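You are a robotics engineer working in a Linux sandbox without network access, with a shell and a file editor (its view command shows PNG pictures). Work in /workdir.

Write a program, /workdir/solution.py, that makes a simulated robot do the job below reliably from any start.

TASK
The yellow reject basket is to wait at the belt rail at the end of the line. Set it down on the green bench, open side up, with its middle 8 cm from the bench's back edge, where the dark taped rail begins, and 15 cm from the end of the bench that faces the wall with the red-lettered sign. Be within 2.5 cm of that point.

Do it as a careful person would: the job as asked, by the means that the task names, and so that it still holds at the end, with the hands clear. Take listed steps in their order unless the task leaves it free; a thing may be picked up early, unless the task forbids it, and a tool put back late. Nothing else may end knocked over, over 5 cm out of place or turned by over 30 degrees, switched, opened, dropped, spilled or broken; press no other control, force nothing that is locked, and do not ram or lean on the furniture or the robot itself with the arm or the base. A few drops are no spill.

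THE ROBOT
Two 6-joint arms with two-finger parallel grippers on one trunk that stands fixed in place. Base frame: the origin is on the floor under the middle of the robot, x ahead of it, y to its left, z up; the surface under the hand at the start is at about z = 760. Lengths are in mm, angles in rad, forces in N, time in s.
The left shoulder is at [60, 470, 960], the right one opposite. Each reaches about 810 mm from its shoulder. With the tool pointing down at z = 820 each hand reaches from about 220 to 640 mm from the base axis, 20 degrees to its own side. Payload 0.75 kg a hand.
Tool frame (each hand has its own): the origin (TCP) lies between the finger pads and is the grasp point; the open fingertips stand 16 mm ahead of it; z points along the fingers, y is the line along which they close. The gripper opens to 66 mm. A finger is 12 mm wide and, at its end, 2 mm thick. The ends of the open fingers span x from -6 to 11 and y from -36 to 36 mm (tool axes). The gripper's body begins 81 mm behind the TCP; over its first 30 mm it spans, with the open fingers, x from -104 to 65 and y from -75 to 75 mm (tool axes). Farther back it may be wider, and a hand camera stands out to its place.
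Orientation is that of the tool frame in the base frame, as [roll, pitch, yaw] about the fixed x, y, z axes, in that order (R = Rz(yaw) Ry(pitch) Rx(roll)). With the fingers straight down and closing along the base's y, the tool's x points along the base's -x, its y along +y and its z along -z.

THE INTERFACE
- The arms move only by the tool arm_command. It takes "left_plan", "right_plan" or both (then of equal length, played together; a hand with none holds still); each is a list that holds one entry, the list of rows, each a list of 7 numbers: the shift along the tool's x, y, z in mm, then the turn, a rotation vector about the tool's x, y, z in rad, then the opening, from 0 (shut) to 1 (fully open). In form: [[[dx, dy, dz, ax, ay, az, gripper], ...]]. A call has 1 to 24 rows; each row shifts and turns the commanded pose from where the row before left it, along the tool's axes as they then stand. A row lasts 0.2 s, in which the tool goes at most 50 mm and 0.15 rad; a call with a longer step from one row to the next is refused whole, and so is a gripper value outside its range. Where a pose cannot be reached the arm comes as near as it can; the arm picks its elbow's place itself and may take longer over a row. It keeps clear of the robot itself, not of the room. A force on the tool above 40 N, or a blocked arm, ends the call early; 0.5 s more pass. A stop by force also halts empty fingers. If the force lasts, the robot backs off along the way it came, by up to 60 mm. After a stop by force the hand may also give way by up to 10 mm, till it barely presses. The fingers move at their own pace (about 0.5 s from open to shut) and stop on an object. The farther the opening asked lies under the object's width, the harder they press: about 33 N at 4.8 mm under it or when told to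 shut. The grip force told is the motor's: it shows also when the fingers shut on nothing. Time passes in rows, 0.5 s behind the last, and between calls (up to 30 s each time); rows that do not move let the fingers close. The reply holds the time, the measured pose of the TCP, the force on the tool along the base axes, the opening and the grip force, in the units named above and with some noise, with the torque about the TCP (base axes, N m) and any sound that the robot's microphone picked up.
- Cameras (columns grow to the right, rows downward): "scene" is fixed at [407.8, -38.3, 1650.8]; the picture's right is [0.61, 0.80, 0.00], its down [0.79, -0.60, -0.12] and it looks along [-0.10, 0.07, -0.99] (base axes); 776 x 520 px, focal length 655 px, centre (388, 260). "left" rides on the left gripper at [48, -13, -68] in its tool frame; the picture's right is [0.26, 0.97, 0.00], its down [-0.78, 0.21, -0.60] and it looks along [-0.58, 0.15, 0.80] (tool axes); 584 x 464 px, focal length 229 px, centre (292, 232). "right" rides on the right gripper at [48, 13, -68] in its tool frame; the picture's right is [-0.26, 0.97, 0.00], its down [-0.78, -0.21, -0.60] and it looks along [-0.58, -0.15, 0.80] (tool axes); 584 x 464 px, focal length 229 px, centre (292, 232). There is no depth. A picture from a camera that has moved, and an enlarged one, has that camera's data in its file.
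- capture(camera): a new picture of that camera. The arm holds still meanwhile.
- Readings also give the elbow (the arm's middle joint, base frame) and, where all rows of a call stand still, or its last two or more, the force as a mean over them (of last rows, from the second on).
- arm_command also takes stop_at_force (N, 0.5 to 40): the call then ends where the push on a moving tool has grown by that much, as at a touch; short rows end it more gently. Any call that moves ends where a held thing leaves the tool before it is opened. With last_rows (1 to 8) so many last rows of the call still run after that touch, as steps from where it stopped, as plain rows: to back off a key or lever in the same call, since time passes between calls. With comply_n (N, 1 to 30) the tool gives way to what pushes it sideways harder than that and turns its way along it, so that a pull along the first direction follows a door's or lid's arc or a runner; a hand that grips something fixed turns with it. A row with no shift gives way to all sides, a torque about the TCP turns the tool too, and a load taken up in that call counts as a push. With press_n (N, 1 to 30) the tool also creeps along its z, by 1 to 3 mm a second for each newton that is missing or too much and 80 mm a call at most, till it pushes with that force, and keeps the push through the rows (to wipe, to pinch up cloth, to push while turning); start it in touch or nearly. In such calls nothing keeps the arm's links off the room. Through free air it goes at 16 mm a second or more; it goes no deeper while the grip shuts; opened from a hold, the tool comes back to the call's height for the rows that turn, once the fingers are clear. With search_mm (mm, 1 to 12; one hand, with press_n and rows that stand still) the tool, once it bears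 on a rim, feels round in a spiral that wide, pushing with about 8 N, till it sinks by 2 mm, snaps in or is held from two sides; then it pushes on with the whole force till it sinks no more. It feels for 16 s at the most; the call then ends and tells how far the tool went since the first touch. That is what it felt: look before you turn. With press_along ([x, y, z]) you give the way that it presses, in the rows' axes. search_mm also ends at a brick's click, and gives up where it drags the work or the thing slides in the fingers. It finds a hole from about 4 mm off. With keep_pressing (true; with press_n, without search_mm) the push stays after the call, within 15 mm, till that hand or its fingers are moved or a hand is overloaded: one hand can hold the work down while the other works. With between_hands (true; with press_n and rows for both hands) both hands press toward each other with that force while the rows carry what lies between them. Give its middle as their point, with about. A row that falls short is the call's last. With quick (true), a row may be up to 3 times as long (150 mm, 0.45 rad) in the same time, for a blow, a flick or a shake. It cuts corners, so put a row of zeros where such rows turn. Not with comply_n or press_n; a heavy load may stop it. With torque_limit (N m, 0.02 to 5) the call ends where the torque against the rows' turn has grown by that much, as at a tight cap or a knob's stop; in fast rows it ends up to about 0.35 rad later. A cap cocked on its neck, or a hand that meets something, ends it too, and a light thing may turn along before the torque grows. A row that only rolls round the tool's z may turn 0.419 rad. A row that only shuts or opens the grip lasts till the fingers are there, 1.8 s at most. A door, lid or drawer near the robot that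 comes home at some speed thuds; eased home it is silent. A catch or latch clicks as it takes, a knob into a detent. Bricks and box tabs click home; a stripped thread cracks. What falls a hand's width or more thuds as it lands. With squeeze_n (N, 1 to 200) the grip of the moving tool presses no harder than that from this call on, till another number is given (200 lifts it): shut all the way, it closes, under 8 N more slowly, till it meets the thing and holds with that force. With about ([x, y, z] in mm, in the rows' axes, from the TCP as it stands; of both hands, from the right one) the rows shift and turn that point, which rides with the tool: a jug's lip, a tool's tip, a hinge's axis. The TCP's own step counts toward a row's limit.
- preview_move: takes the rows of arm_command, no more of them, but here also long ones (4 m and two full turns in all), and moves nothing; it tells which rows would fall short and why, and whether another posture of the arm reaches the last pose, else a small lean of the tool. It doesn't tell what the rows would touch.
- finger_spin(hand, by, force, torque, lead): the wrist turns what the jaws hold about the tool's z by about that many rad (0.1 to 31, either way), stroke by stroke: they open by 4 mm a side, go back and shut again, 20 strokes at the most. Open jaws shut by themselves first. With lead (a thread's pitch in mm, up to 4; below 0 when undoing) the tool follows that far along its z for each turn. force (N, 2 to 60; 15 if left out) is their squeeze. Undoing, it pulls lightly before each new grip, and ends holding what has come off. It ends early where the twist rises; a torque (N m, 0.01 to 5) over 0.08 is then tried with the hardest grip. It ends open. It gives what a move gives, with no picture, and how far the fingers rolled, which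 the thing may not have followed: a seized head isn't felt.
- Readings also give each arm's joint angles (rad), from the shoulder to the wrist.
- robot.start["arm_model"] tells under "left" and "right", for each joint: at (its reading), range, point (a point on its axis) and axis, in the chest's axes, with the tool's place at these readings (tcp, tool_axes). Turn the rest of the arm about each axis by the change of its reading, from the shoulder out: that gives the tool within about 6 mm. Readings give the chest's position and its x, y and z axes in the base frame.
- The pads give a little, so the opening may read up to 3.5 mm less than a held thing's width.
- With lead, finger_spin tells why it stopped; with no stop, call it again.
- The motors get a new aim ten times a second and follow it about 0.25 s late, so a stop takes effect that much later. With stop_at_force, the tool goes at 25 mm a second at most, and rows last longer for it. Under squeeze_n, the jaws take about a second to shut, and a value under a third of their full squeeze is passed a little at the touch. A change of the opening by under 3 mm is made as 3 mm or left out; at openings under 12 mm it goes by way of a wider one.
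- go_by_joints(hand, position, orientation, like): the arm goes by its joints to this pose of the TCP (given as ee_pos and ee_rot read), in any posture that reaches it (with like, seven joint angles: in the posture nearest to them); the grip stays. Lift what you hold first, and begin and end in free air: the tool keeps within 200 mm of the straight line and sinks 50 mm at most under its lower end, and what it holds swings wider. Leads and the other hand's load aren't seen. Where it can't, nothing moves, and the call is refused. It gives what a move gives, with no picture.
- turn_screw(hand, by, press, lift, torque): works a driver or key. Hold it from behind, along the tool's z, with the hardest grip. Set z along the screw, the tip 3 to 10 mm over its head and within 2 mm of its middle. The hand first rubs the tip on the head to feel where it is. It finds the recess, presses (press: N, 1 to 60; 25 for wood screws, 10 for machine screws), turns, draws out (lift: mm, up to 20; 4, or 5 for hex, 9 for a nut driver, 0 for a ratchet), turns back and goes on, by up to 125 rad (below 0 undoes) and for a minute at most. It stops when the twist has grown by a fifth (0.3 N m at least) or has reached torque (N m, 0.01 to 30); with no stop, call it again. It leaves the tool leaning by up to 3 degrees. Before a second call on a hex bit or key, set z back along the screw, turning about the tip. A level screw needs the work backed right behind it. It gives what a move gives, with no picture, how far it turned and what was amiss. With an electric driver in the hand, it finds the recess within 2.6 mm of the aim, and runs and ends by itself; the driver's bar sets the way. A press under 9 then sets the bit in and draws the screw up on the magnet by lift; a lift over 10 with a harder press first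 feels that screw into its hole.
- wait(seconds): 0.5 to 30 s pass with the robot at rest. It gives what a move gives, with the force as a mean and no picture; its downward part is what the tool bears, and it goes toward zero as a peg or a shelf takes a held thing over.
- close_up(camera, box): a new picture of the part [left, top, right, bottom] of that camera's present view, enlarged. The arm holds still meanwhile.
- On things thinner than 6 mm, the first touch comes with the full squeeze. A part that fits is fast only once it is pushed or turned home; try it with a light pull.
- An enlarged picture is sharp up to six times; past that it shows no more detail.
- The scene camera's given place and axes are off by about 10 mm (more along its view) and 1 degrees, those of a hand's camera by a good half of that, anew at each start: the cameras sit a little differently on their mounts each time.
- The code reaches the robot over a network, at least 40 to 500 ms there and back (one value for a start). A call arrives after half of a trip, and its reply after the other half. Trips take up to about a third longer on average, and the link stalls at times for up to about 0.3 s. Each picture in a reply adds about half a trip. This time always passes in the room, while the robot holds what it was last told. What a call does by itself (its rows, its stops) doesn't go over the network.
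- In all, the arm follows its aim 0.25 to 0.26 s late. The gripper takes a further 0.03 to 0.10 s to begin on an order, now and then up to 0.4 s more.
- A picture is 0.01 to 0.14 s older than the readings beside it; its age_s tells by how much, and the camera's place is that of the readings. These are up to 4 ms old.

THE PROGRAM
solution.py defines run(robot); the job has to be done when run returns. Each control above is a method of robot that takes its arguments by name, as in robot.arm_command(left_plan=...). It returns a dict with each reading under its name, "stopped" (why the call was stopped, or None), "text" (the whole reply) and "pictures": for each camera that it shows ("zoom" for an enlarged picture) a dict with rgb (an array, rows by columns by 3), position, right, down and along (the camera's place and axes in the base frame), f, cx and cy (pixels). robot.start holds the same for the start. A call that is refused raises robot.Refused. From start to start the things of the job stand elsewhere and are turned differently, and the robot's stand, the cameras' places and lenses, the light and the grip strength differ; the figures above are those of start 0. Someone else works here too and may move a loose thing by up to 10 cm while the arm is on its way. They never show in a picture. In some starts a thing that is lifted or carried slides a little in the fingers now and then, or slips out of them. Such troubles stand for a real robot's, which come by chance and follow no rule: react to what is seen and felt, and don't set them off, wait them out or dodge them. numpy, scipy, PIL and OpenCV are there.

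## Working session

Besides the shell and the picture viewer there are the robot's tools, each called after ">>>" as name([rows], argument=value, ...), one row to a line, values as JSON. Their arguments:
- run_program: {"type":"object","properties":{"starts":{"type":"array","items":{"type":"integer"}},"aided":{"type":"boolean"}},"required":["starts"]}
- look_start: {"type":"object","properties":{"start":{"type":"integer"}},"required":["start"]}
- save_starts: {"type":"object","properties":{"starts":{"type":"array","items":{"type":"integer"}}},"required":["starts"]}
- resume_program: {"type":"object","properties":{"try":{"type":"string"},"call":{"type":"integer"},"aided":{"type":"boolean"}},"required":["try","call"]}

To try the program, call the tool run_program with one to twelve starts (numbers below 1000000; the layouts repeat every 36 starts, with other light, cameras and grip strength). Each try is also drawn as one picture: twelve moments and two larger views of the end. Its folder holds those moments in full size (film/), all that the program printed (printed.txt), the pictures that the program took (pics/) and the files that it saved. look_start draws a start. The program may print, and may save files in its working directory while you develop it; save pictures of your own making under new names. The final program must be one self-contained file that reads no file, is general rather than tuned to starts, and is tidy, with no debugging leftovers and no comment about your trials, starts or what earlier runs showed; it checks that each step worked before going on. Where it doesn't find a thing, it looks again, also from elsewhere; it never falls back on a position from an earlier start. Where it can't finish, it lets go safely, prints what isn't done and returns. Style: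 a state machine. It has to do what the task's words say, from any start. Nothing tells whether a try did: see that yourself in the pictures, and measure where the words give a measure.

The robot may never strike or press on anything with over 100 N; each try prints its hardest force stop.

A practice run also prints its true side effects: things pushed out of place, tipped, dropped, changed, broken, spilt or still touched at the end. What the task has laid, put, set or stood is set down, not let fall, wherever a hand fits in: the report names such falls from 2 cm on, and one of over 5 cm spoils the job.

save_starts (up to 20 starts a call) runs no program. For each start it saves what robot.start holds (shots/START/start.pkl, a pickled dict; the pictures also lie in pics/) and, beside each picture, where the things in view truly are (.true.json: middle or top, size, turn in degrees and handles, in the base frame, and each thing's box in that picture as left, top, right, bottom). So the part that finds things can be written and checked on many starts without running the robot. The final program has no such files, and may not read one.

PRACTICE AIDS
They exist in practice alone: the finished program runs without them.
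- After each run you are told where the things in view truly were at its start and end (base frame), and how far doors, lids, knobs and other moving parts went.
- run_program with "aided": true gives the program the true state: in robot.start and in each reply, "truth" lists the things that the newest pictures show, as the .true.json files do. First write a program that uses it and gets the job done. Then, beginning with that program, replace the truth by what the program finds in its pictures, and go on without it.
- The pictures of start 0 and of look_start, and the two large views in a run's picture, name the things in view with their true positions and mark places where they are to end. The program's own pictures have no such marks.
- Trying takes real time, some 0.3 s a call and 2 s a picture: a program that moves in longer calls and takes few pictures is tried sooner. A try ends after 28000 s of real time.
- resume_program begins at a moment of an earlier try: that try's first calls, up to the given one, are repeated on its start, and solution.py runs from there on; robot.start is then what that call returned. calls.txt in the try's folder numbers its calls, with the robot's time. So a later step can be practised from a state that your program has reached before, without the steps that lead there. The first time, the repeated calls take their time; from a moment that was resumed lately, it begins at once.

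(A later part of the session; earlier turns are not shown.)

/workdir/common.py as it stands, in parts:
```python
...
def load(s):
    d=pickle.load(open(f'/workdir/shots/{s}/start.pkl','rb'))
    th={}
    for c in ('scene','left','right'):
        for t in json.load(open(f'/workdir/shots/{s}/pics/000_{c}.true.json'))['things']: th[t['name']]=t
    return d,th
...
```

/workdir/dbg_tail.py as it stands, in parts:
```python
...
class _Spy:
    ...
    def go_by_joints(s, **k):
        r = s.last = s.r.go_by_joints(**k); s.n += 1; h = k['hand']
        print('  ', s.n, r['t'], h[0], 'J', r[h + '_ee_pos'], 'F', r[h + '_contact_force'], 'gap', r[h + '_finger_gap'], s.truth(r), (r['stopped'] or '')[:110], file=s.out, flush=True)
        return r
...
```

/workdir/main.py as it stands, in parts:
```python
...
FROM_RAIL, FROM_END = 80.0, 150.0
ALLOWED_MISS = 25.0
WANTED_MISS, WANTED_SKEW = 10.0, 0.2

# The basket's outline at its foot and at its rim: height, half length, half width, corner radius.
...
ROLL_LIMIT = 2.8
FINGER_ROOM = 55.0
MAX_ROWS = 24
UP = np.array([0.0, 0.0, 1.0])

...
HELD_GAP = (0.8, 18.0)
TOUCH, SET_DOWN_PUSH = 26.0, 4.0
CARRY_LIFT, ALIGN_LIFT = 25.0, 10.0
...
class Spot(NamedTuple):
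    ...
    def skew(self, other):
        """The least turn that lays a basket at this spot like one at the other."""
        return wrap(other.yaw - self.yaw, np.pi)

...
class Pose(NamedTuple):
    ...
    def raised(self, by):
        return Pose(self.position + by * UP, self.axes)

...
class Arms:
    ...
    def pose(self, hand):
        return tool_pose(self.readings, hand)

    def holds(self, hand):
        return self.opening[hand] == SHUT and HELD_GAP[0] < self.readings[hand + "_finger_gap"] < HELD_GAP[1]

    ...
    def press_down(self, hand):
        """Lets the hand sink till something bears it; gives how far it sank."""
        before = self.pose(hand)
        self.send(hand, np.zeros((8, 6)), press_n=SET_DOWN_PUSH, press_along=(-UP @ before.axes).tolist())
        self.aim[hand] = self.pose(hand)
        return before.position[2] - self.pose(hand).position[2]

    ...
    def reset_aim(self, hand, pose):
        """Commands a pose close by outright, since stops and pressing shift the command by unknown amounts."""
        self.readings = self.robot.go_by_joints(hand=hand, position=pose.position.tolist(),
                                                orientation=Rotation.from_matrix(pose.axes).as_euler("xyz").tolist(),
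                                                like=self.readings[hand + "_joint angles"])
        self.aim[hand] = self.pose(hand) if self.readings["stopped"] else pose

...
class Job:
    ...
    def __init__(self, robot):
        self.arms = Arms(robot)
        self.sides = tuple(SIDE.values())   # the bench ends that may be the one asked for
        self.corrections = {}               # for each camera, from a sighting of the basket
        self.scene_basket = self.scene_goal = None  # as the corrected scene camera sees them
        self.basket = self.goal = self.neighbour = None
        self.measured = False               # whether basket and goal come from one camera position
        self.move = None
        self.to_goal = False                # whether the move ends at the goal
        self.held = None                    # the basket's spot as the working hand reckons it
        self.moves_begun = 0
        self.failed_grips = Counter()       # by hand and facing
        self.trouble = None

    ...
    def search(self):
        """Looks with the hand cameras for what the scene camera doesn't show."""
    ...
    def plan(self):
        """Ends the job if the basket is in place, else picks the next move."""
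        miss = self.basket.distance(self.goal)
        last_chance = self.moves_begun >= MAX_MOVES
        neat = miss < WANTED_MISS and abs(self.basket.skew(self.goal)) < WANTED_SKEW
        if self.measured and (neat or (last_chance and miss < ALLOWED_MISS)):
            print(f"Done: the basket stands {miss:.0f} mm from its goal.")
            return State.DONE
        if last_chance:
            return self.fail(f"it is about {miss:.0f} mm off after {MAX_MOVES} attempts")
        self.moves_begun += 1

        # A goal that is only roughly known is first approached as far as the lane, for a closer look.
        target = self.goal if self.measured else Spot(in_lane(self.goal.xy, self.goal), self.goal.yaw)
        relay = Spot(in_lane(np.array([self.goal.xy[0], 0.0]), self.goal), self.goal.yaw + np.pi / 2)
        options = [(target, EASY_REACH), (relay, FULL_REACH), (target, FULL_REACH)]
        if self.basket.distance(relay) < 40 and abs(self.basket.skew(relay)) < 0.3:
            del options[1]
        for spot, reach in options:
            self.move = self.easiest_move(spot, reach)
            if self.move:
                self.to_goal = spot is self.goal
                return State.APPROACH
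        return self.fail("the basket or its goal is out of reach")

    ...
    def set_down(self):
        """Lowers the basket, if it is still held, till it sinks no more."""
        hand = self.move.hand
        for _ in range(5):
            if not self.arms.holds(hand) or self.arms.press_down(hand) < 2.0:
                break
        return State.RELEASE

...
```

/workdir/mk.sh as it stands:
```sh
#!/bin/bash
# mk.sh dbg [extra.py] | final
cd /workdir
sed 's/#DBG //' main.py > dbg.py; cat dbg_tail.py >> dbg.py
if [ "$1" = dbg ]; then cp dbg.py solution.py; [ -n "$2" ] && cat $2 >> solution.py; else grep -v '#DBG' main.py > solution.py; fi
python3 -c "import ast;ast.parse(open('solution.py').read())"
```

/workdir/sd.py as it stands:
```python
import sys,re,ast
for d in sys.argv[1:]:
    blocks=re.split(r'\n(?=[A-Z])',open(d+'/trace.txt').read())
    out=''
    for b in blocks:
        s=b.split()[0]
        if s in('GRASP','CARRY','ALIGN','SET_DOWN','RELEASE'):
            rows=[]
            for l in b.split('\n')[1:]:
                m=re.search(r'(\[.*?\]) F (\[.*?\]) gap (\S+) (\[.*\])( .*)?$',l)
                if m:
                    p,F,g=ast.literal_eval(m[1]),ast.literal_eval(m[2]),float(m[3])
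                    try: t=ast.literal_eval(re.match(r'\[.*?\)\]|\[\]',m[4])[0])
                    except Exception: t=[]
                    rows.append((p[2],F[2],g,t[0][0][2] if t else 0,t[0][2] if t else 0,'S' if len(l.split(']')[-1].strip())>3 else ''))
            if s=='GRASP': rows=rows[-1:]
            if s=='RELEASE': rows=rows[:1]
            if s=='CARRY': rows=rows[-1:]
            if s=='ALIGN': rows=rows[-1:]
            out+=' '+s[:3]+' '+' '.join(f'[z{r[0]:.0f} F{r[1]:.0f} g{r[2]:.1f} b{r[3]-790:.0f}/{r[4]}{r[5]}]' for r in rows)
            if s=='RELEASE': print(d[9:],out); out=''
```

>>> run_program(starts=[3,20,33,93,2,4,8,9,10,11,14,17], aided=true)

```text
start 3: the program ran to its end; ended at 102 s after 58 calls; force stops 0; side effects: none; picture: runs/017_start3/film.png
truly, at the start (base frame, mm): yellow reject basket middle [334.0, 139.0, 790.0], turned -90.0 degrees; long green bench middle [374.0, 2099.0, 745.0], turned -90.0 degrees; wide red basket middle [370.0, 360.0, 791.0], turned -90.0 degrees
truly, at the end (base frame, mm): yellow reject basket middle [468.0, -248.0, 790.0], turned 179.0 degrees; long green bench middle [374.0, 2099.0, 745.0], turned -90.0 degrees; wide red basket middle [370.0, 360.0, 791.0], turned -90.0 degrees
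find surv plan appr hove gras carr alig set_ rele surv plan appr hove gras carr alig set_ rele surv plan Done: the basket stands 3 mm from its goal.

start 20: the program ran to its end; ended at 72 s after 41 calls; force stops 0; side effects: none; picture: runs/017_start20/film.png
truly, at the start (base frame, mm): yellow reject basket middle [348.0, -60.0, 790.0], turned -90.0 degrees; long green bench middle [424.0, 2149.0, 745.0], turned -90.0 degrees; wide red basket middle [420.0, 259.0, 791.0], turned -90.0 degrees
truly, at the end (base frame, mm): yellow reject basket middle [514.0, -199.0, 790.0], turned 179.0 degrees; long green bench middle [424.0, 2149.0, 745.0], turned -90.0 degrees
find surv plan appr hove gras carr alig set_ rele surv plan Done: the basket stands 2 mm from its goal.

start 33: the program ran to its end; ended at 100 s after 56 calls; force stops 0; side effects: none; picture: runs/017_start33/film.png
truly, at the start (base frame, mm): yellow reject basket middle [382.0, 150.0, 790.0], turned -90.0 degrees; long green bench middle [424.0, 1949.0, 745.0], turned -90.0 degrees
truly, at the end (base frame, mm): yellow reject basket middle [521.0, -400.0, 790.0], turned 180.0 degrees; long green bench middle [424.0, 1949.0, 745.0], turned -90.0 degrees; wide red basket middle [420.0, 440.0, 791.0], turned -90.0 degrees
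find surv plan appr hove gras carr alig set_ rele surv plan appr hove gras carr alig set_ rele surv plan Done: the basket stands 5 mm from its goal.

start 93: the program ran to its end; ended at 67 s after 39 calls; force stops 0; side effects: none; picture: runs/017_start93/film.png
truly, at the start (base frame, mm): yellow reject basket middle [450.0, -96.0, 790.0], turned -90.0 degrees; long green bench middle [424.0, 2149.0, 745.0], turned -90.0 degrees; wide red basket middle [420.0, 273.0, 791.0], turned -90.0 degrees
truly, at the end (base frame, mm): yellow reject basket middle [521.0, -197.0, 790.0], turned -180.0 degrees; long green bench middle [424.0, 2149.0, 745.0], turned -90.0 degrees
find surv plan appr hove gras carr alig set_ rele surv plan Done: the basket stands 5 mm from its goal.

start 2: the program ran to its end; ended at 104 s after 59 calls; force stops 0; side effects: none; picture: runs/017_start2/film.png
truly, at the start (base frame, mm): yellow reject basket middle [379.0, 239.0, 790.0], turned -90.0 degrees; long green bench middle [374.0, 2199.0, 745.0], turned -90.0 degrees; wide red basket middle [370.0, 573.0, 791.0], turned -90.0 degrees
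truly, at the end (base frame, mm): yellow reject basket middle [471.0, -147.0, 790.0], turned 180.0 degrees; long green bench middle [374.0, 2199.0, 745.0], turned -90.0 degrees; wide red basket middle [370.0, 573.0, 791.0], turned -90.0 degrees
find surv plan appr hove gras carr alig set_ rele surv plan appr hove gras carr alig set_ rele surv plan Done: the basket stands 6 mm from its goal.

start 4: the program ran to its end; ended at 139 s after 86 calls; force stops 0; side effects: none; picture: runs/017_start4/film.png
truly, at the start (base frame, mm): yellow reject basket middle [402.0, 175.0, 790.0], turned -90.0 degrees; long green bench middle [374.0, 2199.0, 745.0], turned -90.0 degrees; wide red basket middle [409.0, 500.0, 791.0], turned -90.0 degrees
truly, at the end (base frame, mm): yellow reject basket middle [472.0, -145.0, 790.0], turned -180.0 degrees; long green bench middle [374.0, 2199.0, 745.0], turned -90.0 degrees; wide red basket middle [409.0, 500.0, 791.0], turned -90.0 degrees
find surv plan appr hove gras carr alig set_ rele surv plan appr hove gras carr alig set_ rele surv plan appr hove gras carr alig set_ rele surv plan Done: the basket stands 8 mm from its goal.

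start 8: the program ran to its end; ended at 104 s after 55 calls; force stops 0; side effects: none; picture: runs/017_start8/film.png
truly, at the start (base frame, mm): yellow reject basket middle [437.0, 137.0, 790.0], turned -90.0 degrees; long green bench middle [424.0, 2199.0, 745.0], turned -90.0 degrees
truly, at the end (base frame, mm): yellow reject basket middle [516.0, -147.0, 790.0], turned 179.0 degrees; long green bench middle [424.0, 2199.0, 745.0], turned -90.0 degrees; wide red basket middle [366.0, 500.0, 791.0], turned -90.0 degrees
find surv plan appr hove gras carr alig set_ rele surv plan appr hove gras carr alig set_ rele surv plan Done: the basket stands 3 mm from its goal.

start 9: the program ran to its end; ended at 62 s after 39 calls; force stops 0; side effects: none; picture: runs/017_start9/film.png
truly, at the start (base frame, mm): yellow reject basket middle [399.0, -11.0, 790.0], turned -90.0 degrees; long green bench middle [374.0, 2149.0, 745.0], turned -90.0 degrees; wide red basket middle [370.0, 318.0, 791.0], turned -90.0 degrees
truly, at the end (base frame, mm): yellow reject basket middle [473.0, -193.0, 790.0], turned 180.0 degrees; long green bench middle [374.0, 2149.0, 745.0], turned -90.0 degrees
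find surv plan appr hove gras carr alig set_ rele surv plan Done: the basket stands 8 mm from its goal.

start 10: the program ran to its end; ended at 61 s after 37 calls; force stops 0; side effects: none; picture: runs/017_start10/film.png
truly, at the start (base frame, mm): yellow reject basket middle [320.0, 35.0, 790.0], turned -90.0 degrees; long green bench middle [374.0, 2199.0, 745.0], turned -90.0 degrees; wide red basket middle [370.0, 345.0, 791.0], turned -90.0 degrees
truly, at the end (base frame, mm): yellow reject basket middle [471.0, -146.0, 790.0], turned 180.0 degrees; long green bench middle [374.0, 2199.0, 745.0], turned -90.0 degrees; wide red basket middle [370.0, 345.0, 791.0], turned -90.0 degrees
find surv plan appr hove gras carr alig set_ rele surv plan Done: the basket stands 7 mm from its goal.

start 11: the program ran to its end; ended at 107 s after 58 calls; force stops 0; side effects: none; picture: runs/017_start11/film.png
truly, at the start (base frame, mm): yellow reject basket middle [350.0, 123.0, 790.0], turned -90.0 degrees; long green bench middle [424.0, 2199.0, 745.0], turned -90.0 degrees; wide red basket middle [420.0, 425.0, 791.0], turned -90.0 degrees
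truly, at the end (base frame, mm): yellow reject basket middle [521.0, -149.0, 790.0], turned 179.0 degrees; long green bench middle [424.0, 2199.0, 745.0], turned -90.0 degrees; wide red basket middle [420.0, 425.0, 791.0], turned -90.0 degrees
find surv plan appr hove gras carr alig set_ rele surv plan appr hove gras carr alig set_ rele surv plan Done: the basket stands 4 mm from its goal.

start 14: the program ran to its end; ended at 103 s after 56 calls; force stops 0; side effects: none; picture: runs/017_start14/film.png
truly, at the start (base frame, mm): yellow reject basket middle [449.0, 346.0, 790.0], turned -90.0 degrees; long green bench middle [374.0, 2199.0, 745.0], turned -90.0 degrees
truly, at the end (base frame, mm): yellow reject basket middle [467.0, -147.0, 790.0], turned 180.0 degrees; long green bench middle [374.0, 2199.0, 745.0], turned -90.0 degrees; wide red basket middle [370.0, 614.0, 791.0], turned -90.0 degrees
find surv plan appr hove gras carr alig set_ rele surv plan appr hove gras carr alig set_ rele surv plan Done: the basket stands 2 mm from its goal.

start 17: the program ran to its end; ended at 121 s after 69 calls; force stops 0; side effects: none; picture: runs/017_start17/film.png
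truly, at the start (base frame, mm): yellow reject basket middle [348.0, 204.0, 790.0], turned -90.0 degrees; long green bench middle [374.0, 2199.0, 745.0], turned -90.0 degrees; wide red basket middle [370.0, 411.0, 791.0], turned -90.0 degrees
truly, at the end (base frame, mm): yellow reject basket middle [473.0, -146.0, 790.0], turned 179.0 degrees; long green bench middle [374.0, 2199.0, 745.0], turned -90.0 degrees; wide red basket middle [370.0, 411.0, 791.0], turned -90.0 degrees
find surv plan appr hove rele surv plan appr hove gras carr alig set_ rele surv plan appr hove gras carr alig set_ rele surv plan Done: the basket stands 8 mm from its goal.
```

```bash
cd /workdir && python3 sd.py runs/017_start*; grep -A12 -B8 '^SET_DOWN' runs/017_start4/trace.txt | cut -c1-150 | sed -n 22,46p
```

```text
start10  GRA [z799 F6 g5.7 b1/1] CAR [z818 F3 g5.0 b17/3] ALI [z805 F-10 g5.0 b4/3] SET [z804 F5 g5.0 b5/2] REL [z803 F4 g39.9 b0/0]
start11  GRA [z800 F5 g5.1 b1/1] CAR [z814 F2 g4.1 b16/4] ALI [z807 F3 g4.1 b9/3] SET [z797 F7 g4.1 b2/2] [z797 F8 g4.1 b1/1] REL [z792 F4 g40.0 b0/0]
start11  GRA [z798 F2 g5.4 b0/0] CAR [z815 F1 g5.1 b19/1] ALI [z809 F2 g5.1 b13/1] SET [z796 F10 g5.1 b0/0] [z796 F9 g5.1 b0/0] REL [z796 F1 g40.0 b0/0]
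start14  GRA [z799 F9 g5.7 b0/0] CAR [z816 F2 g5.6 b18/1] ALI [z809 F3 g5.6 b11/1] SET [z797 F12 g5.6 b0/0] [z797 F9 g5.6 b0/0] REL [z797 F-1 g39.6 b0/0]
start14  GRA [z798 F4 g5.6 b0/0] CAR [z818 F1 g5.5 b17/3] ALI [z808 F2 g5.5 b7/2] SET [z800 F10 g5.5 b1/1] [z800 F9 g5.5 b1/1] REL [z798 F6 g39.5 b0/0]
start17  REL [z863 F2 g39.9 b0/0]
start17  GRA [z797 F8 g5.2 b0/0] CAR [z815 F1 g4.9 b17/2] ALI [z808 F4 g4.9 b11/2] SET [z796 F8 g5.2 b0/1] [z796 F9 g5.2 b0/0] REL [z793 F6 g40.2 b0/0]
start17  GRA [z795 F3 g4.9 b3/2] CAR [z818 F1 g4.9 b17/4] ALI [z804 F-9 g4.9 b3/4] SET [z803 F8 g4.9 b4/3] REL [z800 F6 g39.9 b0/0]
start2  GRA [z797 F6 g6.0 b0/0] CAR [z816 F2 g4.5 b11/7] ALI [z810 F6 g4.5 b6/5] SET [z806 F8 g4.5 b4/4] [z806 F9 g4.5 b4/4] REL [z801 F4 g39.5 b0/0]
start2  GRA [z798 F5 g5.5 b0/0] CAR [z816 F2 g5.0 b16/3] ALI [z808 F-10 g5.0 b9/2] SET [z807 F6 g5.0 b10/1] REL [z807 F-2 g40.0 b0/0]
start20  GRA [z799 F4 g5.3 b0/0] CAR [z818 F2 g3.3 b33/4] ALI [z808 F-7 g3.3 b24/4] SET [z804 F5 g3.3 b22/4] [z787 F12 g3.3 b5/4] [z787 F10 g3.3 b4/4] REL [z783 F6 g39.3 b0/0]
start3  GRA [z800 F8 g5.4 b1/1] CAR [z817 F2 g4.8 b14/4] ALI [z808 F4 g4.8 b6/4] SET [z803 F9 g4.8 b3/2] [z802 F8 g4.8 b2/2] REL [z796 F3 g39.9 b0/0]
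start3  GRA [z798 F4 g5.4 b0/0] CAR [z820 F1 g5.1 b17/5] ALI [z808 F6 g5.1 b6/3] SET [z804 F8 g5.4 b4/2] [z803 F9 g5.4 b3/2] REL [z801 F6 g39.3 b0/0]
start33  GRA [z799 F7 g5.8 b0/0] CAR [z814 F1 g5.5 b16/1] ALI [z809 F3 g5.5 b12/0] SET [z796 F11 g5.5 b0/0] [z796 F8 g5.5 b0/0] REL [z792 F5 g39.5 b0/0]
start33  GRA [z797 F5 g6.0 b0/0] CAR [z819 F1 g6.0 b16/3] ALI [z808 F5 g6.0 b5/2] SET [z800 F11 g6.0 b0/0] [z800 F12 g6.0 b0/0] REL [z800 F0 g40.0 b0/0]
start4  GRA [z798 F4 g5.6 b1/0] CAR [z816 F1 g5.3 b17/2] ALI [z808 F4 g5.3 b9/2] SET [z797 F9 g5.6 b0/0] [z797 F9 g5.6 b0/0] REL [z797 F1 g39.5 b0/0]
start4  GRA [z799 F7 g4.8 b1/1] CAR [z818 F0 g4.5 b28/2] ALI [z808 F-8 g4.5 b18/3] SET [z805 F5 g4.5 b17/5] [z795 F8 g4.5 b7/4] [z794 F7 g4.5 b6/4] REL [z790 F4 g39.5 b0/0]
start4  GRA [z798 F5 g5.6 b2/1] CAR [z805 F-7 g5.6 b7/1] ALI [z809 F-8 g5.6 b13/2] SET [z804 F5 g5.6 b9/3] [z797 F10 g5.6 b2/3] [z797 F9 g5.6 b2/3] REL [z793 F3 g39.5 b0/0]
start8  GRA [z797 F6 g6.0 b1/1] CAR [z816 F1 g5.8 b22/1] ALI [z808 F4 g5.8 b14/1] SET [z795 F11 g5.6 b0/0] [z795 F8 g5.6 b0/0] REL [z792 F4 g39.6 b0/0]
start8  GRA [z797 F2 g5.6 b2/1] CAR [z817 F2 g5.4 b15/4] ALI [z809 F3 g5.4 b7/4] SET [z801 F9 g5.6 b2/2] [z801 F9 g5.6 b2/2] REL [z798 F6 g39.6 b0/0]
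start9  GRA [z798 F3 g4.7 b1/1] CAR [z818 F1 g4.6 b24/1] ALI [z808 F-7 g4.6 b14/1] SET [z804 F6 g4.6 b13/2] [z794 F8 g4.6 b2/1] [z793 F8 g4.6 b1/1] REL [z793 F0 g39.5 b0/0]
start93  GRA [z798 F3 g5.0 b1/1] CAR [z817 F1 g3.7 b27/2] ALI [z805 F-2 g3.7 b15/2] SET [z792 F5 g3.7 b2/1] [z789 F10 g3.7 b0/0] [z789 F9 g3.7 b0/0] REL [z789 F-0 g39.7 b0/0]
--
   47 capture scene [([472.0, -137.0, 807.0], -177.0, 2)]
   48 81.7 r 2 [414.4, -157.0, 803.6] F [4.4, 5.2, -0.8] gap 4.5 [([471.0, -147.0, 804.0], 179.0, 3)] 
   49 82.5 r 1 [411.2, -161.3, 799.4] F [9.7, 10.2, -6.9] gap 4.5 [([467.0, -152.0, 799.0], 179.0, 2)] 
   50 83.3 r 1 [411.3, -161.6, 804.6] F [4.5, 4.8, -9.5] gap 4.5 [([468.0, -153.0, 805.0], 178.0, 2)] 
   51 84.1 r 1 [411.6, -161.0, 807.7] F [2.5, 1.4, -8.4] gap 4.5 [([468.0, -152.0, 808.0], 179.0, 3)] 
   52 capture scene [([468.0, -151.0, 809.0], 179.0, 3)]
     fit [1.0, 0.99, 0.22, 0.0, 0.0, 0.0, 465.9, -137.44, 94.0]
     fit [1.0, 0.98, 0.24, 0.0, 0.0, 0.0, 462.0, -152.06, 89.58]
SET_DOWN
   53 86.9 r 8 [416.6, -154.2, 805.0] F [0.1, -0.4, 4.9] gap 4.5 [([472.0, -144.0, 807.0], 179.0, 5)] 
   54 89.2 r 8 [417.2, -152.1, 794.6] F [0.6, 2.0, 8.2] gap 4.5 [([472.0, -142.0, 797.0], 179.0, 4)] 
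   55 91.4 r 8 [417.6, -151.9, 794.0] F [1.1, 3.0, 7.3] gap 4.5 [([472.0, -142.0, 796.0], 179.0, 4)] 
RELEASE
   56 93.0 r 4 [416.6, -153.0, 790.2] F [0.7, 0.3, 3.9] gap 39.5 [([474.0, -141.0, 790.0], 179.0, 0)] 
   57 95.0 r 7 [374.2, -155.9, 882.1] F [0.1, -1.5, -8.2] gap 39.5 [([474.0, -141.0, 790.0], 179.0, 0)] 
SURVEY
   58 99.6 r 20 [221.9, -631.9, 1068.6] F [1.4, 0.2, -8.2] gap 66.1 [([474.0, -141.0, 790.0], 179.0, 0)] 
   59 100.4 r J [222.0, -632.6, 1071.7] F [-0.8, -0.3, -7.6] gap 66.1 [([474.0, -141.0, 790.0], 179.0, 0)] 
   60 capture scene [([474.0, -141.0, 790.0], 179.0, 0)]
     fit [1.0, 0.99, 0.12, 0.0, 0.0, 0.0, 468.16, -141.76, 89.43]
     basket ([468.0, -142.0], 89.4) goal ([461.0, -151.0], 89.9) True
--
ALIGN
   74 120.2 r 2 [412.4, -165.8, 805.6] F [11.1, 12.1, -6.6] gap 5.6 [([470.0, -149.0, 799.0], -179.0, 1)] 
```

```bash
cd /workdir && python3 - <<'E'
s=open('main.py').read()
def rep(a,b):
    global s
    assert s.count(a)==1,a
    s=s.replace(a,b)
rep("TOUCH, SET_DOWN_PUSH = 26.0, 4.0","TOUCH, SET_DOWN_PUSH = 26.0, 6.0")
rep("np.zeros((8, 6)), press_n","np.zeros((15, 6)), press_n")
rep("WANTED_MISS, WANTED_SKEW = 10.0, 0.2","WANTED_MISS, WANTED_SKEW = 12.0, 0.2")
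rep("FINGER_ROOM = 55.0\n","FINGER_ROOM = 55.0\nSAG = 8.0\n")
rep('''        self.readings = self.robot.go_by_joints(hand=hand, position=pose.position.tolist(),''','''        self.readings = self.robot.go_by_joints(hand=hand, position=pose.raised(SAG).position.tolist(),''')
rep("        for _ in range(5):\n            if not self.arms.holds(hand) or","        for _ in range(3):\n            if not self.arms.holds(hand) or")
open('main.py','w').write(s)
E
cat > x_nogoal.py <<'E'

_fg = find_goal
def find_goal(view, side):
    return None if view.rgb.shape[1] > 700 else _fg(view, side)
E
cat > x_noscene.py <<'E'

_fg = find_goal
def find_goal(view, side):
    return None if view.rgb.shape[1] > 700 else _fg(view, side)
_fb = find_basket
def find_basket(view, expected=None):
    return None if view.rgb.shape[1] > 700 else _fb(view, expected)
E
python3 - <<'E'
import pickle,glob,collections
c=collections.Counter()
for f in glob.glob('/workdir/shots/*/start.pkl'):
    d=pickle.load(open(f,'rb')); c[tuple(d['pictures'][k]['rgb'].shape for k in ('scene','left'))]+=1
print(c)
E
./mk.sh dbg x_nogoal.py
```

```text
Counter({((520, 776, 3), (464, 584, 3)): 96})
```

>>> run_program(starts=[19,22,23,24,25,26], aided=true)

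```text
start 19: the program ran to its end; ended at 154 s after 64 calls; force stops 0; side effects: none; picture: runs/018_start19/film.png
truly, at the start (base frame, mm): yellow reject basket middle [404.0, 215.0, 790.0], turned -90.0 degrees; long green bench middle [374.0, 2249.0, 745.0], turned -90.0 degrees
truly, at the end (base frame, mm): yellow reject basket middle [465.0, -103.0, 790.0], turned -179.0 degrees; long green bench middle [374.0, 2249.0, 745.0], turned -90.0 degrees; wide red basket middle [370.0, 651.0, 791.0], turned -90.0 degrees
find surv sear plan appr hove gras carr alig set_ rele surv sear plan appr hove gras carr alig set_ rele surv sear plan Done: the basket stands 5 mm from its goal.

start 22: the program ran to its end; ended at 161 s after 89 calls; force stops 0; side effects: none; picture: runs/018_start22/film.png
truly, at the start (base frame, mm): yellow reject basket middle [421.0, 304.0, 790.0], turned -90.0 degrees; long green bench middle [424.0, 2149.0, 745.0], turned -90.0 degrees; wide red basket middle [420.0, 635.0, 791.0], turned -90.0 degrees
truly, at the end (base frame, mm): yellow reject basket middle [510.0, -188.0, 790.0], turned 179.0 degrees; long green bench middle [424.0, 2149.0, 745.0], turned -90.0 degrees
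find surv sear plan appr hove gras carr alig set_ rele surv plan appr hove gras carr alig set_ rele surv sear plan appr hove gras carr alig set_ rele surv sear plan Done: the basket stands 11 mm from its goal.

start 23: the program ran to its end; ended at 159 s after 90 calls; force stops 0; side effects: none; picture: runs/018_start23/film.png
truly, at the start (base frame, mm): yellow reject basket middle [443.0, 113.0, 790.0], turned -90.0 degrees; long green bench middle [374.0, 1999.0, 745.0], turned -90.0 degrees
truly, at the end (base frame, mm): yellow reject basket middle [470.0, -352.0, 790.0], turned -4.0 degrees; long green bench middle [374.0, 1999.0, 745.0], turned -90.0 degrees
find surv sear plan appr hove gras carr alig set_ rele surv plan appr hove gras carr alig set_ rele surv sear plan appr hove gras carr alig set_ rele surv sear plan Done: the basket stands 8 mm from its goal.

start 24: the program ran to its end; ended at 191 s after 97 calls; force stops 0; side effects: none; picture: runs/018_start24/film.png
truly, at the start (base frame, mm): yellow reject basket middle [446.0, 260.0, 790.0], turned -90.0 degrees; long green bench middle [374.0, 2099.0, 745.0], turned -90.0 degrees; wide red basket middle [370.0, 522.0, 791.0], turned -90.0 degrees
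truly, at the end (base frame, mm): yellow reject basket middle [468.0, -247.0, 790.0], turned 0.0 degrees; long green bench middle [374.0, 2099.0, 745.0], turned -90.0 degrees; wide red basket middle [370.0, 522.0, 791.0], turned -90.0 degrees
find surv sear plan appr hove rele surv plan appr hove gras carr alig set_ rele surv plan appr hove gras carr alig set_ rele surv sear plan appr hove gras carr alig set_ rele surv sear plan Done: the basket stands 7 mm from its goal.

start 25: the program ran to its end; ended at 484 s after 269 calls; force stops 0; side effects: none; picture: runs/018_start25/film.png
truly, at the start (base frame, mm): yellow reject basket middle [415.0, 196.0, 790.0], turned -90.0 degrees; long green bench middle [374.0, 2199.0, 745.0], turned -90.0 degrees; wide red basket middle [370.0, 467.0, 791.0], turned -90.0 degrees
truly, at the end (base frame, mm): yellow reject basket middle [477.0, -149.0, 790.0], turned -180.0 degrees; long green bench middle [374.0, 2199.0, 745.0], turned -90.0 degrees; wide red basket middle [370.0, 467.0, 791.0], turned -90.0 degrees
find surv sear plan appr hove gras carr alig set_ rele surv sear plan appr hove gras carr alig set_ rele surv sear plan appr hove gras carr alig set_ rele surv sear plan appr hove gras carr alig set_ rele surv sear plan appr hove gras carr alig set_ rele surv sear plan appr hove gras carr alig set_ rele surv sear plan appr hove gras carr alig set_ rele surv sear plan appr hove gras carr alig set_ rele surv sear plan appr hove gras carr alig set_ rele surv sear plan appr hove gras carr alig set_ rele surv sear plan Done: the basket stands 15 mm from its goal.

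start 26: the program ran to its end; ended at 132 s after 66 calls; force stops 0; side effects: none; picture: runs/018_start26/film.png
truly, at the start (base frame, mm): yellow reject basket middle [349.0, 299.0, 790.0], turned -90.0 degrees; long green bench middle [374.0, 2199.0, 745.0], turned -90.0 degrees; wide red basket middle [370.0, 654.0, 791.0], turned -90.0 degrees
truly, at the end (base frame, mm): yellow reject basket middle [470.0, -146.0, 790.0], turned -179.0 degrees; long green bench middle [374.0, 2199.0, 745.0], turned -90.0 degrees; wide red basket middle [370.0, 654.0, 791.0], turned -90.0 degrees
find surv sear plan appr hove gras carr alig set_ rele surv sear plan appr hove gras carr alig set_ rele surv sear plan Done: the basket stands 11 mm from its goal.
```

```bash
cd /workdir && grep -E "basket|capture right|move|fit \[|line" runs/018_start25/trace.txt | cut -c1-140 | sed -n 1,75p; python3 sd.py runs/018_start2[2345]
```

```text
   6 capture right [([415.0, 196.0, 790.0], -90.0, 0)]
     fit [1.0, 0.99, 1.64, 0.03, -0.16, -6.52, 403.67, 200.94, 179.53]
     basket ([404.0, 201.0], 179.5) goal None False
   11 capture right [([415.0, 196.0, 790.0], -90.0, 0)]
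     fit [1.0, 0.99, 17.28, -3.21, -6.87, 7.17, 483.88, 211.39, 93.15]
     fit ('line', 137, 153)
     fit ('line', 65, 67)
     basket ([404.0, 201.0], 179.5) goal ([448.0, -162.0], 89.7) False
     move left 1 ([404.0, 201.0], 359.5) ([369.0, 0.0], 359.7)
     fit [1.0, 0.99, 0.81, -0.07, 0.94, 0.01, 411.07, 185.35, 354.13]
     fit [1.0, 0.99, 0.09, 0.0, 0.0, 0.0, 403.65, 201.14, 179.64]
     fit [1.0, 0.99, 0.11, 0.0, 0.0, 0.0, 367.28, -5.18, 179.17]
     basket ([367.0, -5.0], 179.2) goal ([448.0, -162.0], 89.7) False
   36 capture right [([380.0, -11.0, 790.0], -91.0, 0)]
     fit [1.0, 0.98, 5.98, -1.59, -2.54, 12.95, 385.52, -31.23, 179.66]
     fit ('line', 238, 250)
     fit ('line', 84, 84)
     basket ([386.0, -31.0], 179.7) goal ([477.0, -178.0], 90.9) True
     move right -1 ([386.0, -31.0], 179.7) ([477.0, -178.0], 90.9)
   40 capture right [([380.0, -11.0, 790.0], -91.0, 0)]
     fit [0.84, 0.95, 0.97, 0.4, -1.0, 1.67, 371.41, -21.61, 179.61]
   43 capture right [([380.0, -11.0, 790.0], -91.0, 0)]
   46 capture right [([380.0, -11.0, 790.0], -91.0, 0)]
     fit [1.0, 0.98, 0.09, 0.0, 0.0, 0.0, 367.31, -5.13, 179.18]
     fit [1.0, 0.99, 0.12, 0.0, 0.0, 0.0, 448.88, -166.58, 91.18]
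     basket ([449.0, -167.0], 91.2) goal ([477.0, -178.0], 90.9) False
   62 capture right [([462.0, -173.0, 790.0], -178.0, 0)]
     fit [1.0, 0.98, 3.12, 1.06, 0.55, 0.29, 444.87, -181.9, 91.0]
     fit ('line', 139, 152)
     fit ('line', 29, 29)
     basket ([445.0, -182.0], 91.0) goal ([446.0, -157.0], 89.4) True
     move right 1 ([445.0, -182.0], 91.0) ([446.0, -157.0], 89.4)
   66 capture right [([462.0, -173.0, 790.0], -178.0, 0)]
     fit [0.93, 0.96, 0.93, -0.5, 2.25, 5.16, 466.14, -189.35, 91.86]
   69 capture right [([462.0, -173.0, 790.0], -178.0, 0)]
   72 capture right [([462.0, -173.0, 790.0], -178.0, 0)]
     fit [1.0, 0.99, 0.11, 0.0, 0.0, 0.0, 448.67, -166.46, 91.14]
     fit [1.0, 1.0, 0.12, 0.0, 0.0, 0.0, 465.22, -139.44, 89.64]
     basket ([465.0, -139.0], 89.6) goal ([446.0, -157.0], 89.4) False
   87 capture right [([478.0, -145.0, 790.0], 180.0, 0)]
     fit [0.9, 0.97, 3.22, 0.15, 0.76, 6.3, 460.64, -158.13, 89.73]
     fit ('line', 154, 162)
     fit ('line', 80, 80)
     basket ([461.0, -158.0], 89.7) goal ([446.0, -163.0], 89.9) True
     move right 1 ([461.0, -158.0], 89.7) ([446.0, -163.0], 89.9)
   91 capture right [([478.0, -145.0, 790.0], 180.0, 0)]
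     fit [0.95, 0.97, 1.24, -0.27, 1.9, 4.35, 483.32, -160.63, 90.42]
   94 capture right [([478.0, -145.0, 790.0], 180.0, 0)]
   97 capture right [([478.0, -145.0, 790.0], 180.0, 0)]
     fit [1.0, 0.99, 0.11, 0.0, 0.0, 0.0, 464.9, -139.42, 89.59]
     fit [1.0, 0.99, 0.13, 0.0, 0.0, 0.0, 467.8, -140.76, 90.37]
     basket ([468.0, -141.0], 90.4) goal ([446.0, -163.0], 89.9) False
   114 capture right [([481.0, -147.0, 790.0], -179.0, 0)]
     fit [0.9, 0.95, 3.33, -0.06, 0.89, 7.29, 461.19, -159.84, 90.76]
     fit ('line', 151, 159)
     fit ('line', 81, 81)
     basket ([461.0, -160.0], 90.8) goal ([444.0, -164.0], 90.3) True
     move right 1 ([461.0, -160.0], 90.8) ([444.0, -164.0], 90.3)
   118 capture right [([481.0, -147.0, 790.0], -179.0, 0)]
     fit [0.94, 0.97, 1.13, -0.47, 1.89, 4.95, 485.32, -161.58, 91.29]
   121 capture right [([481.0, -147.0, 790.0], -179.0, 0)]
   124 capture right [([481.0, -147.0, 790.0], -179.0, 0)]
     fit [1.0, 0.98, 0.12, 0.0, 0.0, 0.0, 467.46, -140.77, 90.27]
     fit [1.0, 0.99, 0.12, 0.0, 0.0, 0.0, 468.42, -138.43, 90.84]
     basket ([468.0, -138.0], 90.8) goal ([444.0, -164.0], 90.3) False
   139 capture right [([481.0, -145.0, 790.0], -179.0, 0)]
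     fit [0.9, 0.97, 3.3, 0.03, 0.81, 5.7, 463.61, -157.21, 91.06]
     fit ('line', 153, 159)
     fit ('line', 81, 81)
     basket ([464.0, -157.0], 91.1) goal ([445.0, -163.0], 90.0) True
     move right 1 ([464.0, -157.0], 91.1) ([445.0, -163.0], 90.0)
   143 capture right [([481.0, -145.0, 790.0], -179.0, 0)]
     fit [0.95, 0.97, 1.24, -0.44, 1.59, 3.75, 487.57, -159.43, 91.78]
   146 capture right [([481.0, -145.0, 790.0], -179.0, 0)]
   149 capture right [([481.0, -145.0, 790.0], -179.0, 0)]
start22  GRA [z797 F7 g6.7 b3/3] CAR [z823 F1 g6.5 b23/5] ALI [z808 F4 g6.5 b9/5] SET [z795 F9 g6.3 b0/0] [z795 F10 g6.3 b0/0] REL [z791 F5 g39.2 b0/0]
start22  GRA [z799 F6 g5.2 b0/0] CAR [z816 F-9 g5.0 b18/3] ALI [z808 F3 g5.0 b11/1] SET [z796 F13 g5.0 b0/0] [z796 F12 g5.0 b0/0] REL [z793 F6 g40.0 b0/0]
start22  GRA [z798 F8 g5.4 b0/0] CAR [z825 F1 g5.2 b26/1] ALI [z808 F4 g5.2 b9/1] SET [z797 F11 g5.2 b0/0] [z798 F11 g5.2 b0/0] REL [z793 F6 g39.2 b0/0]
start23  GRA [z796 F-0 g5.1 b1/0] CAR [z824 F1 g5.1 b30/1] ALI [z807 F2 g5.1 b13/1] SET [z795 F9 g5.1 b0/0] [z795 F11 g5.1 b0/0] REL [z790 F4 g40.2 b0/0]
start23  GRA [z795 F6 g6.1 b0/0] CAR [z823 F0 g6.1 b15/7] ALI [z807 F8 g6.2 b3/2] SET [z805 F11 g6.2 b2/2] [z804 F10 g6.2 b1/2] REL [z801 F5 g39.2 b0/0]
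start23  GRA [z798 F5 g4.8 b4/2] CAR [z826 F0 g4.8 b32/2] ALI [z808 F5 g4.8 b13/2] SET [z793 F15 g4.8 b0/0] [z793 F14 g4.6 b0/0] REL [z790 F6 g39.7 b0/0]
start24  REL [z864 F2 g40.0 b0/0]
start24  GRA [z799 F7 g5.8 b0/0] CAR [z824 F1 g5.1 b26/1] ALI [z807 F3 g5.1 b9/1] SET [z796 F10 g5.4 b0/0] [z796 F11 g5.4 b0/0] REL [z791 F4 g39.4 b0/0]
start24  GRA [z800 F5 g5.8 b0/1] CAR [z825 F0 g5.8 b31/3] ALI [z810 F4 g5.8 b16/3] SET [z795 F11 g5.4 b0/0] [z795 F10 g5.4 b0/0] REL [z790 F6 g39.4 b0/0]
start24  GRA [z798 F7 g5.8 b0/0] CAR [z827 F2 g5.1 b26/4] ALI [z808 F5 g5.1 b7/4] SET [z799 F13 g5.1 b1/1] [z799 F12 g5.1 b1/1] REL [z799 F2 g39.0 b0/0]
start25  GRA [z796 F4 g5.3 b0/0] CAR [z822 F1 g5.3 b27/1] ALI [z808 F4 g5.3 b13/1] SET [z794 F10 g5.3 b0/0] [z794 F11 g5.3 b0/0] REL [z790 F2 g39.3 b0/0]
start25  GRA [z800 F5 g6.3 b1/1] CAR [z826 F0 g6.3 b23/2] ALI [z809 F5 g6.3 b7/2] SET [z800 F11 g6.3 b0/0] [z800 F10 g6.3 b0/0] REL [z800 F-0 g39.3 b0/0]
start25  GRA [z798 F4 g5.0 b2/1] CAR [z825 F2 g5.0 b29/1] ALI [z808 F3 g5.0 b11/1] SET [z794 F10 g5.0 b0/0] [z794 F11 g5.0 b0/0] REL [z794 F-1 g38.9 b0/0]
start25  GRA [z798 F4 g5.3 b2/1] CAR [z811 F-6 g5.3 b13/3] ALI [z810 F-1 g5.3 b15/1] SET [z795 F10 g5.3 b0/0] [z795 F11 g5.0 b0/0] REL [z794 F-1 g38.9 b0/0]
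start25  GRA [z798 F2 g5.3 b1/1] CAR [z812 F-7 g5.3 b14/3] ALI [z811 F-5 g5.3 b15/1] SET [z795 F11 g5.3 b0/0] [z795 F10 g5.3 b0/0] REL [z795 F-0 g39.3 b0/0]
start25  GRA [z797 F3 g5.0 b1/1] CAR [z811 F-7 g5.3 b12/4] ALI [z810 F-5 g5.3 b13/1] SET [z796 F12 g5.3 b0/0] [z796 F12 g5.3 b0/0] REL [z796 F0 g39.3 b0/0]
start25  GRA [z798 F4 g5.0 b1/1] CAR [z812 F-6 g5.0 b14/3] ALI [z810 F-4 g5.0 b15/1] SET [z789 F10 g4.0 b2/2] [z789 F10 g4.0 b2/2] REL [z788 F-1 g39.9 b0/0]
start25  GRA [z798 F3 g5.0 b2/2] CAR [z812 F-5 g5.0 b15/3] ALI [z810 F-5 g4.0 b22/0] SET [z787 F11 g3.6 b2/2] [z787 F10 g3.6 b2/2] REL [z787 F-0 g39.6 b0/0]
start25  GRA [z797 F3 g5.0 b2/2] CAR [z811 F-7 g5.0 b14/3] ALI [z810 F-5 g5.0 b15/1] SET [z793 F12 g5.0 b1/1] [z793 F10 g5.0 b1/1] REL [z793 F-1 g39.9 b0/0]
start25  GRA [z797 F3 g5.3 b1/1] CAR [z812 F-7 g5.3 b13/3] ALI [z811 F1 g5.3 b15/1] SET [z795 F10 g5.3 b0/0] [z795 F10 g5.3 b0/0] REL [z795 F-1 g39.3 b0/0]
```

```bash
cd /workdir && awk '$1>=118 && $1<=137 || /wall/' runs/018_start25/trace.txt | grep -B1 -A30 '^   118' | cut -c1-150 | head -26
```

```text
     fit ('wall', [-8.0, -5.0, -7.0, -10.0, -13.0, -13.0, -13.0, -12.0, -11.0, -11.0, -6.0, -5.0, -5.0, -5.0, -5.0])
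   118 capture right [([481.0, -147.0, 790.0], -179.0, 0)]
   119 219.2 r 7 [398.1, -167.5, 867.7] F [-9.6, -9.9, 2.3] gap 39.9 [([481.0, -147.0, 790.0], -179.0, 0)] 
   120 220.0 r 1 [403.0, -163.4, 864.0] F [-10.4, -10.0, 2.3] gap 39.9 [([481.0, -147.0, 790.0], -179.0, 0)] 
   121 capture right [([481.0, -147.0, 790.0], -179.0, 0)]
     fit ('wall', [-6.0, -6.0, -6.0, -6.0, -6.0, -6.0, -6.0, -6.0, -7.0, -7.0, -7.0, -7.0, -7.0, -7.0, -8.0, -8.0])
   122 221.1 r 2 [413.6, -162.7, 849.9] F [-10.8, -10.2, 2.6] gap 39.9 [([481.0, -147.0, 790.0], -179.0, 0)] 
   123 223.8 r 6 [431.4, -163.3, 798.2] F [-10.7, -9.3, 4.6] gap 39.9 [([481.0, -147.0, 790.0], -179.0, 0)] 
   124 capture right [([481.0, -147.0, 790.0], -179.0, 0)]
   125 capture scene [([481.0, -147.0, 790.0], -179.0, 0)]
   126 226.2 r 4 [433.2, -163.0, 798.1] F [-11.6, -12.7, 2.1] gap 5.3 [([488.0, -147.0, 791.0], -179.0, 1)] 
     fit ('wall', [-8.0, -3.0, -4.0, -11.0, -13.0, -13.0, -13.0, -12.0, -12.0, -11.0, -6.0, -5.0, -5.0, -6.0, -6.0])
   127 227.3 r 3 [430.7, -169.6, 806.2] F [-1.6, -1.9, -8.8] gap 5.3 [([486.0, -153.0, 798.0], -178.0, 3)] 
   128 228.5 r 3 [440.1, -162.8, 822.7] F [-1.7, -0.5, -8.3] gap 5.3 [([496.0, -147.0, 817.0], -178.0, 1)] 
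   129 229.5 r 2 [419.2, -171.1, 812.0] F [12.6, 13.1, -6.7] gap 5.3 [([474.0, -156.0, 804.0], -179.0, 3)] 
   130 230.5 r 2 [421.7, -165.7, 810.7] F [11.5, 10.2, -4.7] gap 5.3 [([477.0, -150.0, 805.0], -179.0, 1)] 
   131 234.2 r 15 [427.0, -160.3, 795.0] F [1.4, 0.5, 11.4] gap 5.3 [([481.0, -145.0, 790.0], -179.0, 0)] 
   132 237.8 r 15 [427.1, -160.2, 795.0] F [2.0, 0.0, 10.3] gap 5.3 [([481.0, -145.0, 790.0], -179.0, 0)] 
   133 240.2 r 4 [426.6, -160.2, 794.8] F [-4.1, -3.8, -0.5] gap 39.3 [([481.0, -145.0, 790.0], -179.0, 0)] 
   134 242.1 r 7 [384.6, -167.1, 888.2] F [8.0, 7.4, -5.4] gap 39.3 [([481.0, -145.0, 790.0], -179.0, 0)] 
   135 246.9 r 21 [221.4, -632.6, 1065.3] F [1.1, -0.1, -9.1] gap 66.0 [([481.0, -145.0, 790.0], -179.0, 0)] 
   136 247.7 r J [222.1, -634.0, 1079.0] F [-1.0, -0.8, -9.3] gap 66.0 [([481.0, -145.0, 790.0], -179.0, 0)] 
   137 capture scene [([481.0, -145.0, 790.0], -179.0, 0)]
     fit ('wall', [-11.0, -4.0, -4.0, -4.0, -5.0, -5.0, -5.0, -5.0, -5.0, -5.0, -5.0, -5.0, -6.0, -6.0, -6.0, -6.0])
     fit ('wall', [-12.0, -2.0, -2.0, -8.0, -12.0, -12.0, -12.0, -11.0, -11.0, -10.0, -6.0, -5.0, -5.0, -5.0, -5.0])
     fit ('wall', [-7.0, -6.0, -6.0, -7.0, -7.0, -7.0, -7.0, -7.0, -7.0, -7.0, -7.0, -7.0, -7.0, -7.0, -7.0, -7.0])
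```

```bash
cd /workdir && cat > t_held.py <<'E'
import sys,re,ast,glob,pickle,numpy as np
rows=[]
for d in sys.argv[1:]:
    fs=sorted(glob.glob(d+'/v*.pkl')); P=[pickle.load(open(f,'rb')) for f in fs]
    tr={int(l.split()[0]):l for l in open(d+'/trace.txt') if l.split() and l.split()[0].isdigit()}
    seen=0
    for i,(f,p) in enumerate(zip(fs,P)):
        if p[4]=='GRASP' and p[1]=='scene':
            n=int(f.split('/v')[-1][:3]); l=tr[n+1]
            m=re.search(r'(\[.*?\]) F (\[.*?\]) gap (\S+) (\[.*?\)\])',l)
            if not m or float(m[3])>20: continue
            tcp=np.array(ast.literal_eval(m[1])); after=np.array(ast.literal_eval(m[4])[0][0])
            before=np.array([t['centre'] for t in p[3] if 'yellow' in t['name']][0])
            yaw=p[5][1]; left=np.array([-np.sin(yaw),np.cos(yaw)])
            ideal=(before[:2]-after[:2]+tcp[:2])@left-60.5
            e=[P[j][5][0]@left-ideal for j in (i-2,i-1,i)]
            seen+=1
            if seen<=3: rows.append(e+[(after-before)[:2]@left, (tcp[:2]-after[:2])@left])
rows=np.array(rows); print(len(rows)); print('mean',rows.mean(0).round(1),'sd',rows.std(0).round(1),'min',rows.min(0).round(1),'max',rows.max(0).round(1))
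E
python3 t_held.py runs/011_* runs/012_* runs/017_* runs/018_*
```

```text
69
mean [ 1.9  1.5  0.1 -0.1 58.9] sd [4.5 3.2 3.6 2.7 2.8] min [ -8.5  -5.6 -13.   -7.   52.3] max [16.3 10.4 11.7  8.  64.2]
```

```bash
cd /workdir && python3 - <<'E'
s=open('main.py').read()
def rep(a,b):
    global s
    assert s.count(a)==1,a
    s=s.replace(a,b)
rep("ALLOWED_MISS = 25.0\nWANTED_MISS, WANTED_SKEW = 12.0, 0.2\n","WANTED_MISS, FAIR_MISS, ALLOWED_MISS = 12.0, 18.0, 25.0\nWANTED_SKEW = 0.2\n")
rep("        self.moves_begun = 0\n","        self.moves_begun = self.touch_ups = 0\n")
rep('''        neat = miss < WANTED_MISS and abs(self.basket.skew(self.goal)) < WANTED_SKEW
''','''        wanted_miss = WANTED_MISS if self.touch_ups < 2 else FAIR_MISS
        neat = miss < wanted_miss and abs(self.basket.skew(self.goal)) < WANTED_SKEW
''')
rep("        self.moves_begun += 1\n","        self.moves_begun += 1\n        self.touch_ups += miss < ALLOWED_MISS\n")
open('main.py','w').write(s)
E
./mk.sh dbg x_noscene.py
```

```text
(no output)
```

>>> run_program(starts=[27,28,29,32,35,6], aided=true)

```text
start 27: the program ran to its end; ended at 171 s after 90 calls; force stops 0; side effects: none; picture: runs/019_start27/film.png
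truly, at the start (base frame, mm): yellow reject basket middle [320.0, 116.0, 790.0], turned -90.0 degrees; long green bench middle [374.0, 2199.0, 745.0], turned -90.0 degrees; wide red basket middle [370.0, 391.0, 791.0], turned -90.0 degrees
truly, at the end (base frame, mm): yellow reject basket middle [465.0, -146.0, 790.0], turned -178.0 degrees; long green bench middle [374.0, 2199.0, 745.0], turned -90.0 degrees; wide red basket middle [370.0, 391.0, 791.0], turned -90.0 degrees
find surv sear plan appr hove gras carr alig set_ rele surv sear plan appr hove gras carr alig set_ rele surv sear plan appr hove gras carr alig set_ rele surv sear plan Done: the basket stands 7 mm from its goal.

start 28: the program ran to its end; ended at 196 s after 106 calls; force stops 0; side effects: none; picture: runs/019_start28/film.png
truly, at the start (base frame, mm): yellow reject basket middle [446.0, 322.0, 790.0], turned -90.0 degrees; long green bench middle [374.0, 2199.0, 745.0], turned -90.0 degrees
truly, at the end (base frame, mm): yellow reject basket middle [465.0, -150.0, 790.0], turned 180.0 degrees; long green bench middle [374.0, 2199.0, 745.0], turned -90.0 degrees; wide red basket middle [370.0, 553.0, 791.0], turned -90.0 degrees
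find surv sear plan appr hove gras carr alig set_ rele surv sear plan appr hove gras carr alig set_ rele surv sear plan appr hove rele surv sear plan appr hove gras carr alig set_ rele surv sear plan Done: the basket stands 6 mm from its goal.

start 29: the program ran to its end; ended at 244 s after 143 calls; force stops 0; side effects: none; picture: runs/019_start29/film.png
truly, at the start (base frame, mm): yellow reject basket middle [312.0, 310.0, 790.0], turned -90.0 degrees; long green bench middle [374.0, 2199.0, 745.0], turned -90.0 degrees
truly, at the end (base frame, mm): yellow reject basket middle [312.0, 310.0, 790.0], turned -90.0 degrees; long green bench middle [374.0, 2199.0, 745.0], turned -90.0 degrees; wide red basket middle [370.0, 693.0, 791.0], turned -90.0 degrees
find surv sear plan appr surv sear plan appr surv sear plan appr surv sear plan appr surv sear plan appr surv sear plan appr surv sear plan appr surv sear plan appr surv sear plan appr surv sear plan appr surv sear plan give Not done: the yellow basket isn't known to stand at its place by the rail; it is about 529 mm off after 10 attempts.

start 32: the program ran to its end; ended at 120 s after 64 calls; force stops 0; side effects: none; picture: runs/019_start32/film.png
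truly, at the start (base frame, mm): yellow reject basket middle [399.0, -26.0, 790.0], turned -90.0 degrees; long green bench middle [374.0, 2199.0, 745.0], turned -90.0 degrees; wide red basket middle [370.0, 350.0, 791.0], turned -90.0 degrees
truly, at the end (base frame, mm): yellow reject basket middle [458.0, -149.0, 790.0], turned 179.0 degrees; long green bench middle [374.0, 2199.0, 745.0], turned -90.0 degrees; wide red basket middle [370.0, 350.0, 791.0], turned -90.0 degrees
find surv sear plan appr hove gras carr alig set_ rele surv sear plan appr hove gras carr alig set_ rele surv sear plan Done: the basket stands 3 mm from its goal.

start 35: the program ran to its end; ended at 336 s after 181 calls; force stops 0; side effects: none; picture: runs/019_start35/film.png
truly, at the start (base frame, mm): yellow reject basket middle [359.0, 160.0, 790.0], turned -90.0 degrees; long green bench middle [424.0, 2199.0, 745.0], turned -90.0 degrees; wide red basket middle [420.0, 448.0, 791.0], turned -90.0 degrees
truly, at the end (base frame, mm): yellow reject basket middle [522.0, -142.0, 790.0], turned -180.0 degrees; long green bench middle [424.0, 2199.0, 745.0], turned -90.0 degrees; wide red basket middle [420.0, 448.0, 791.0], turned -90.0 degrees
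find surv sear plan appr hove gras carr alig set_ rele surv sear plan appr hove gras carr alig set_ rele surv sear plan appr hove gras carr alig set_ rele surv sear plan appr hove rele surv sear plan appr hove gras carr alig set_ rele surv sear plan appr hove gras carr alig set_ rele surv sear plan appr hove gras carr alig set_ rele surv sear plan Done: the basket stands 14 mm from its goal.

start 6: the program ran to its end; ended at 188 s after 101 calls; force stops 0; side effects: none; picture: runs/019_start6/film.png
truly, at the start (base frame, mm): yellow reject basket middle [343.0, 256.0, 790.0], turned -90.0 degrees; long green bench middle [374.0, 2149.0, 745.0], turned -90.0 degrees; wide red basket middle [413.0, 450.0, 791.0], turned -90.0 degrees
truly, at the end (base frame, mm): yellow reject basket middle [461.0, -198.0, 790.0], turned -179.0 degrees; long green bench middle [374.0, 2149.0, 745.0], turned -90.0 degrees; wide red basket middle [413.0, 450.0, 791.0], turned -90.0 degrees
find surv sear plan appr hove gras carr alig set_ rele surv sear plan appr hove gras carr alig set_ rele surv sear plan appr hove gras carr alig set_ rele surv sear plan Done: the basket stands 2 mm from its goal.
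```

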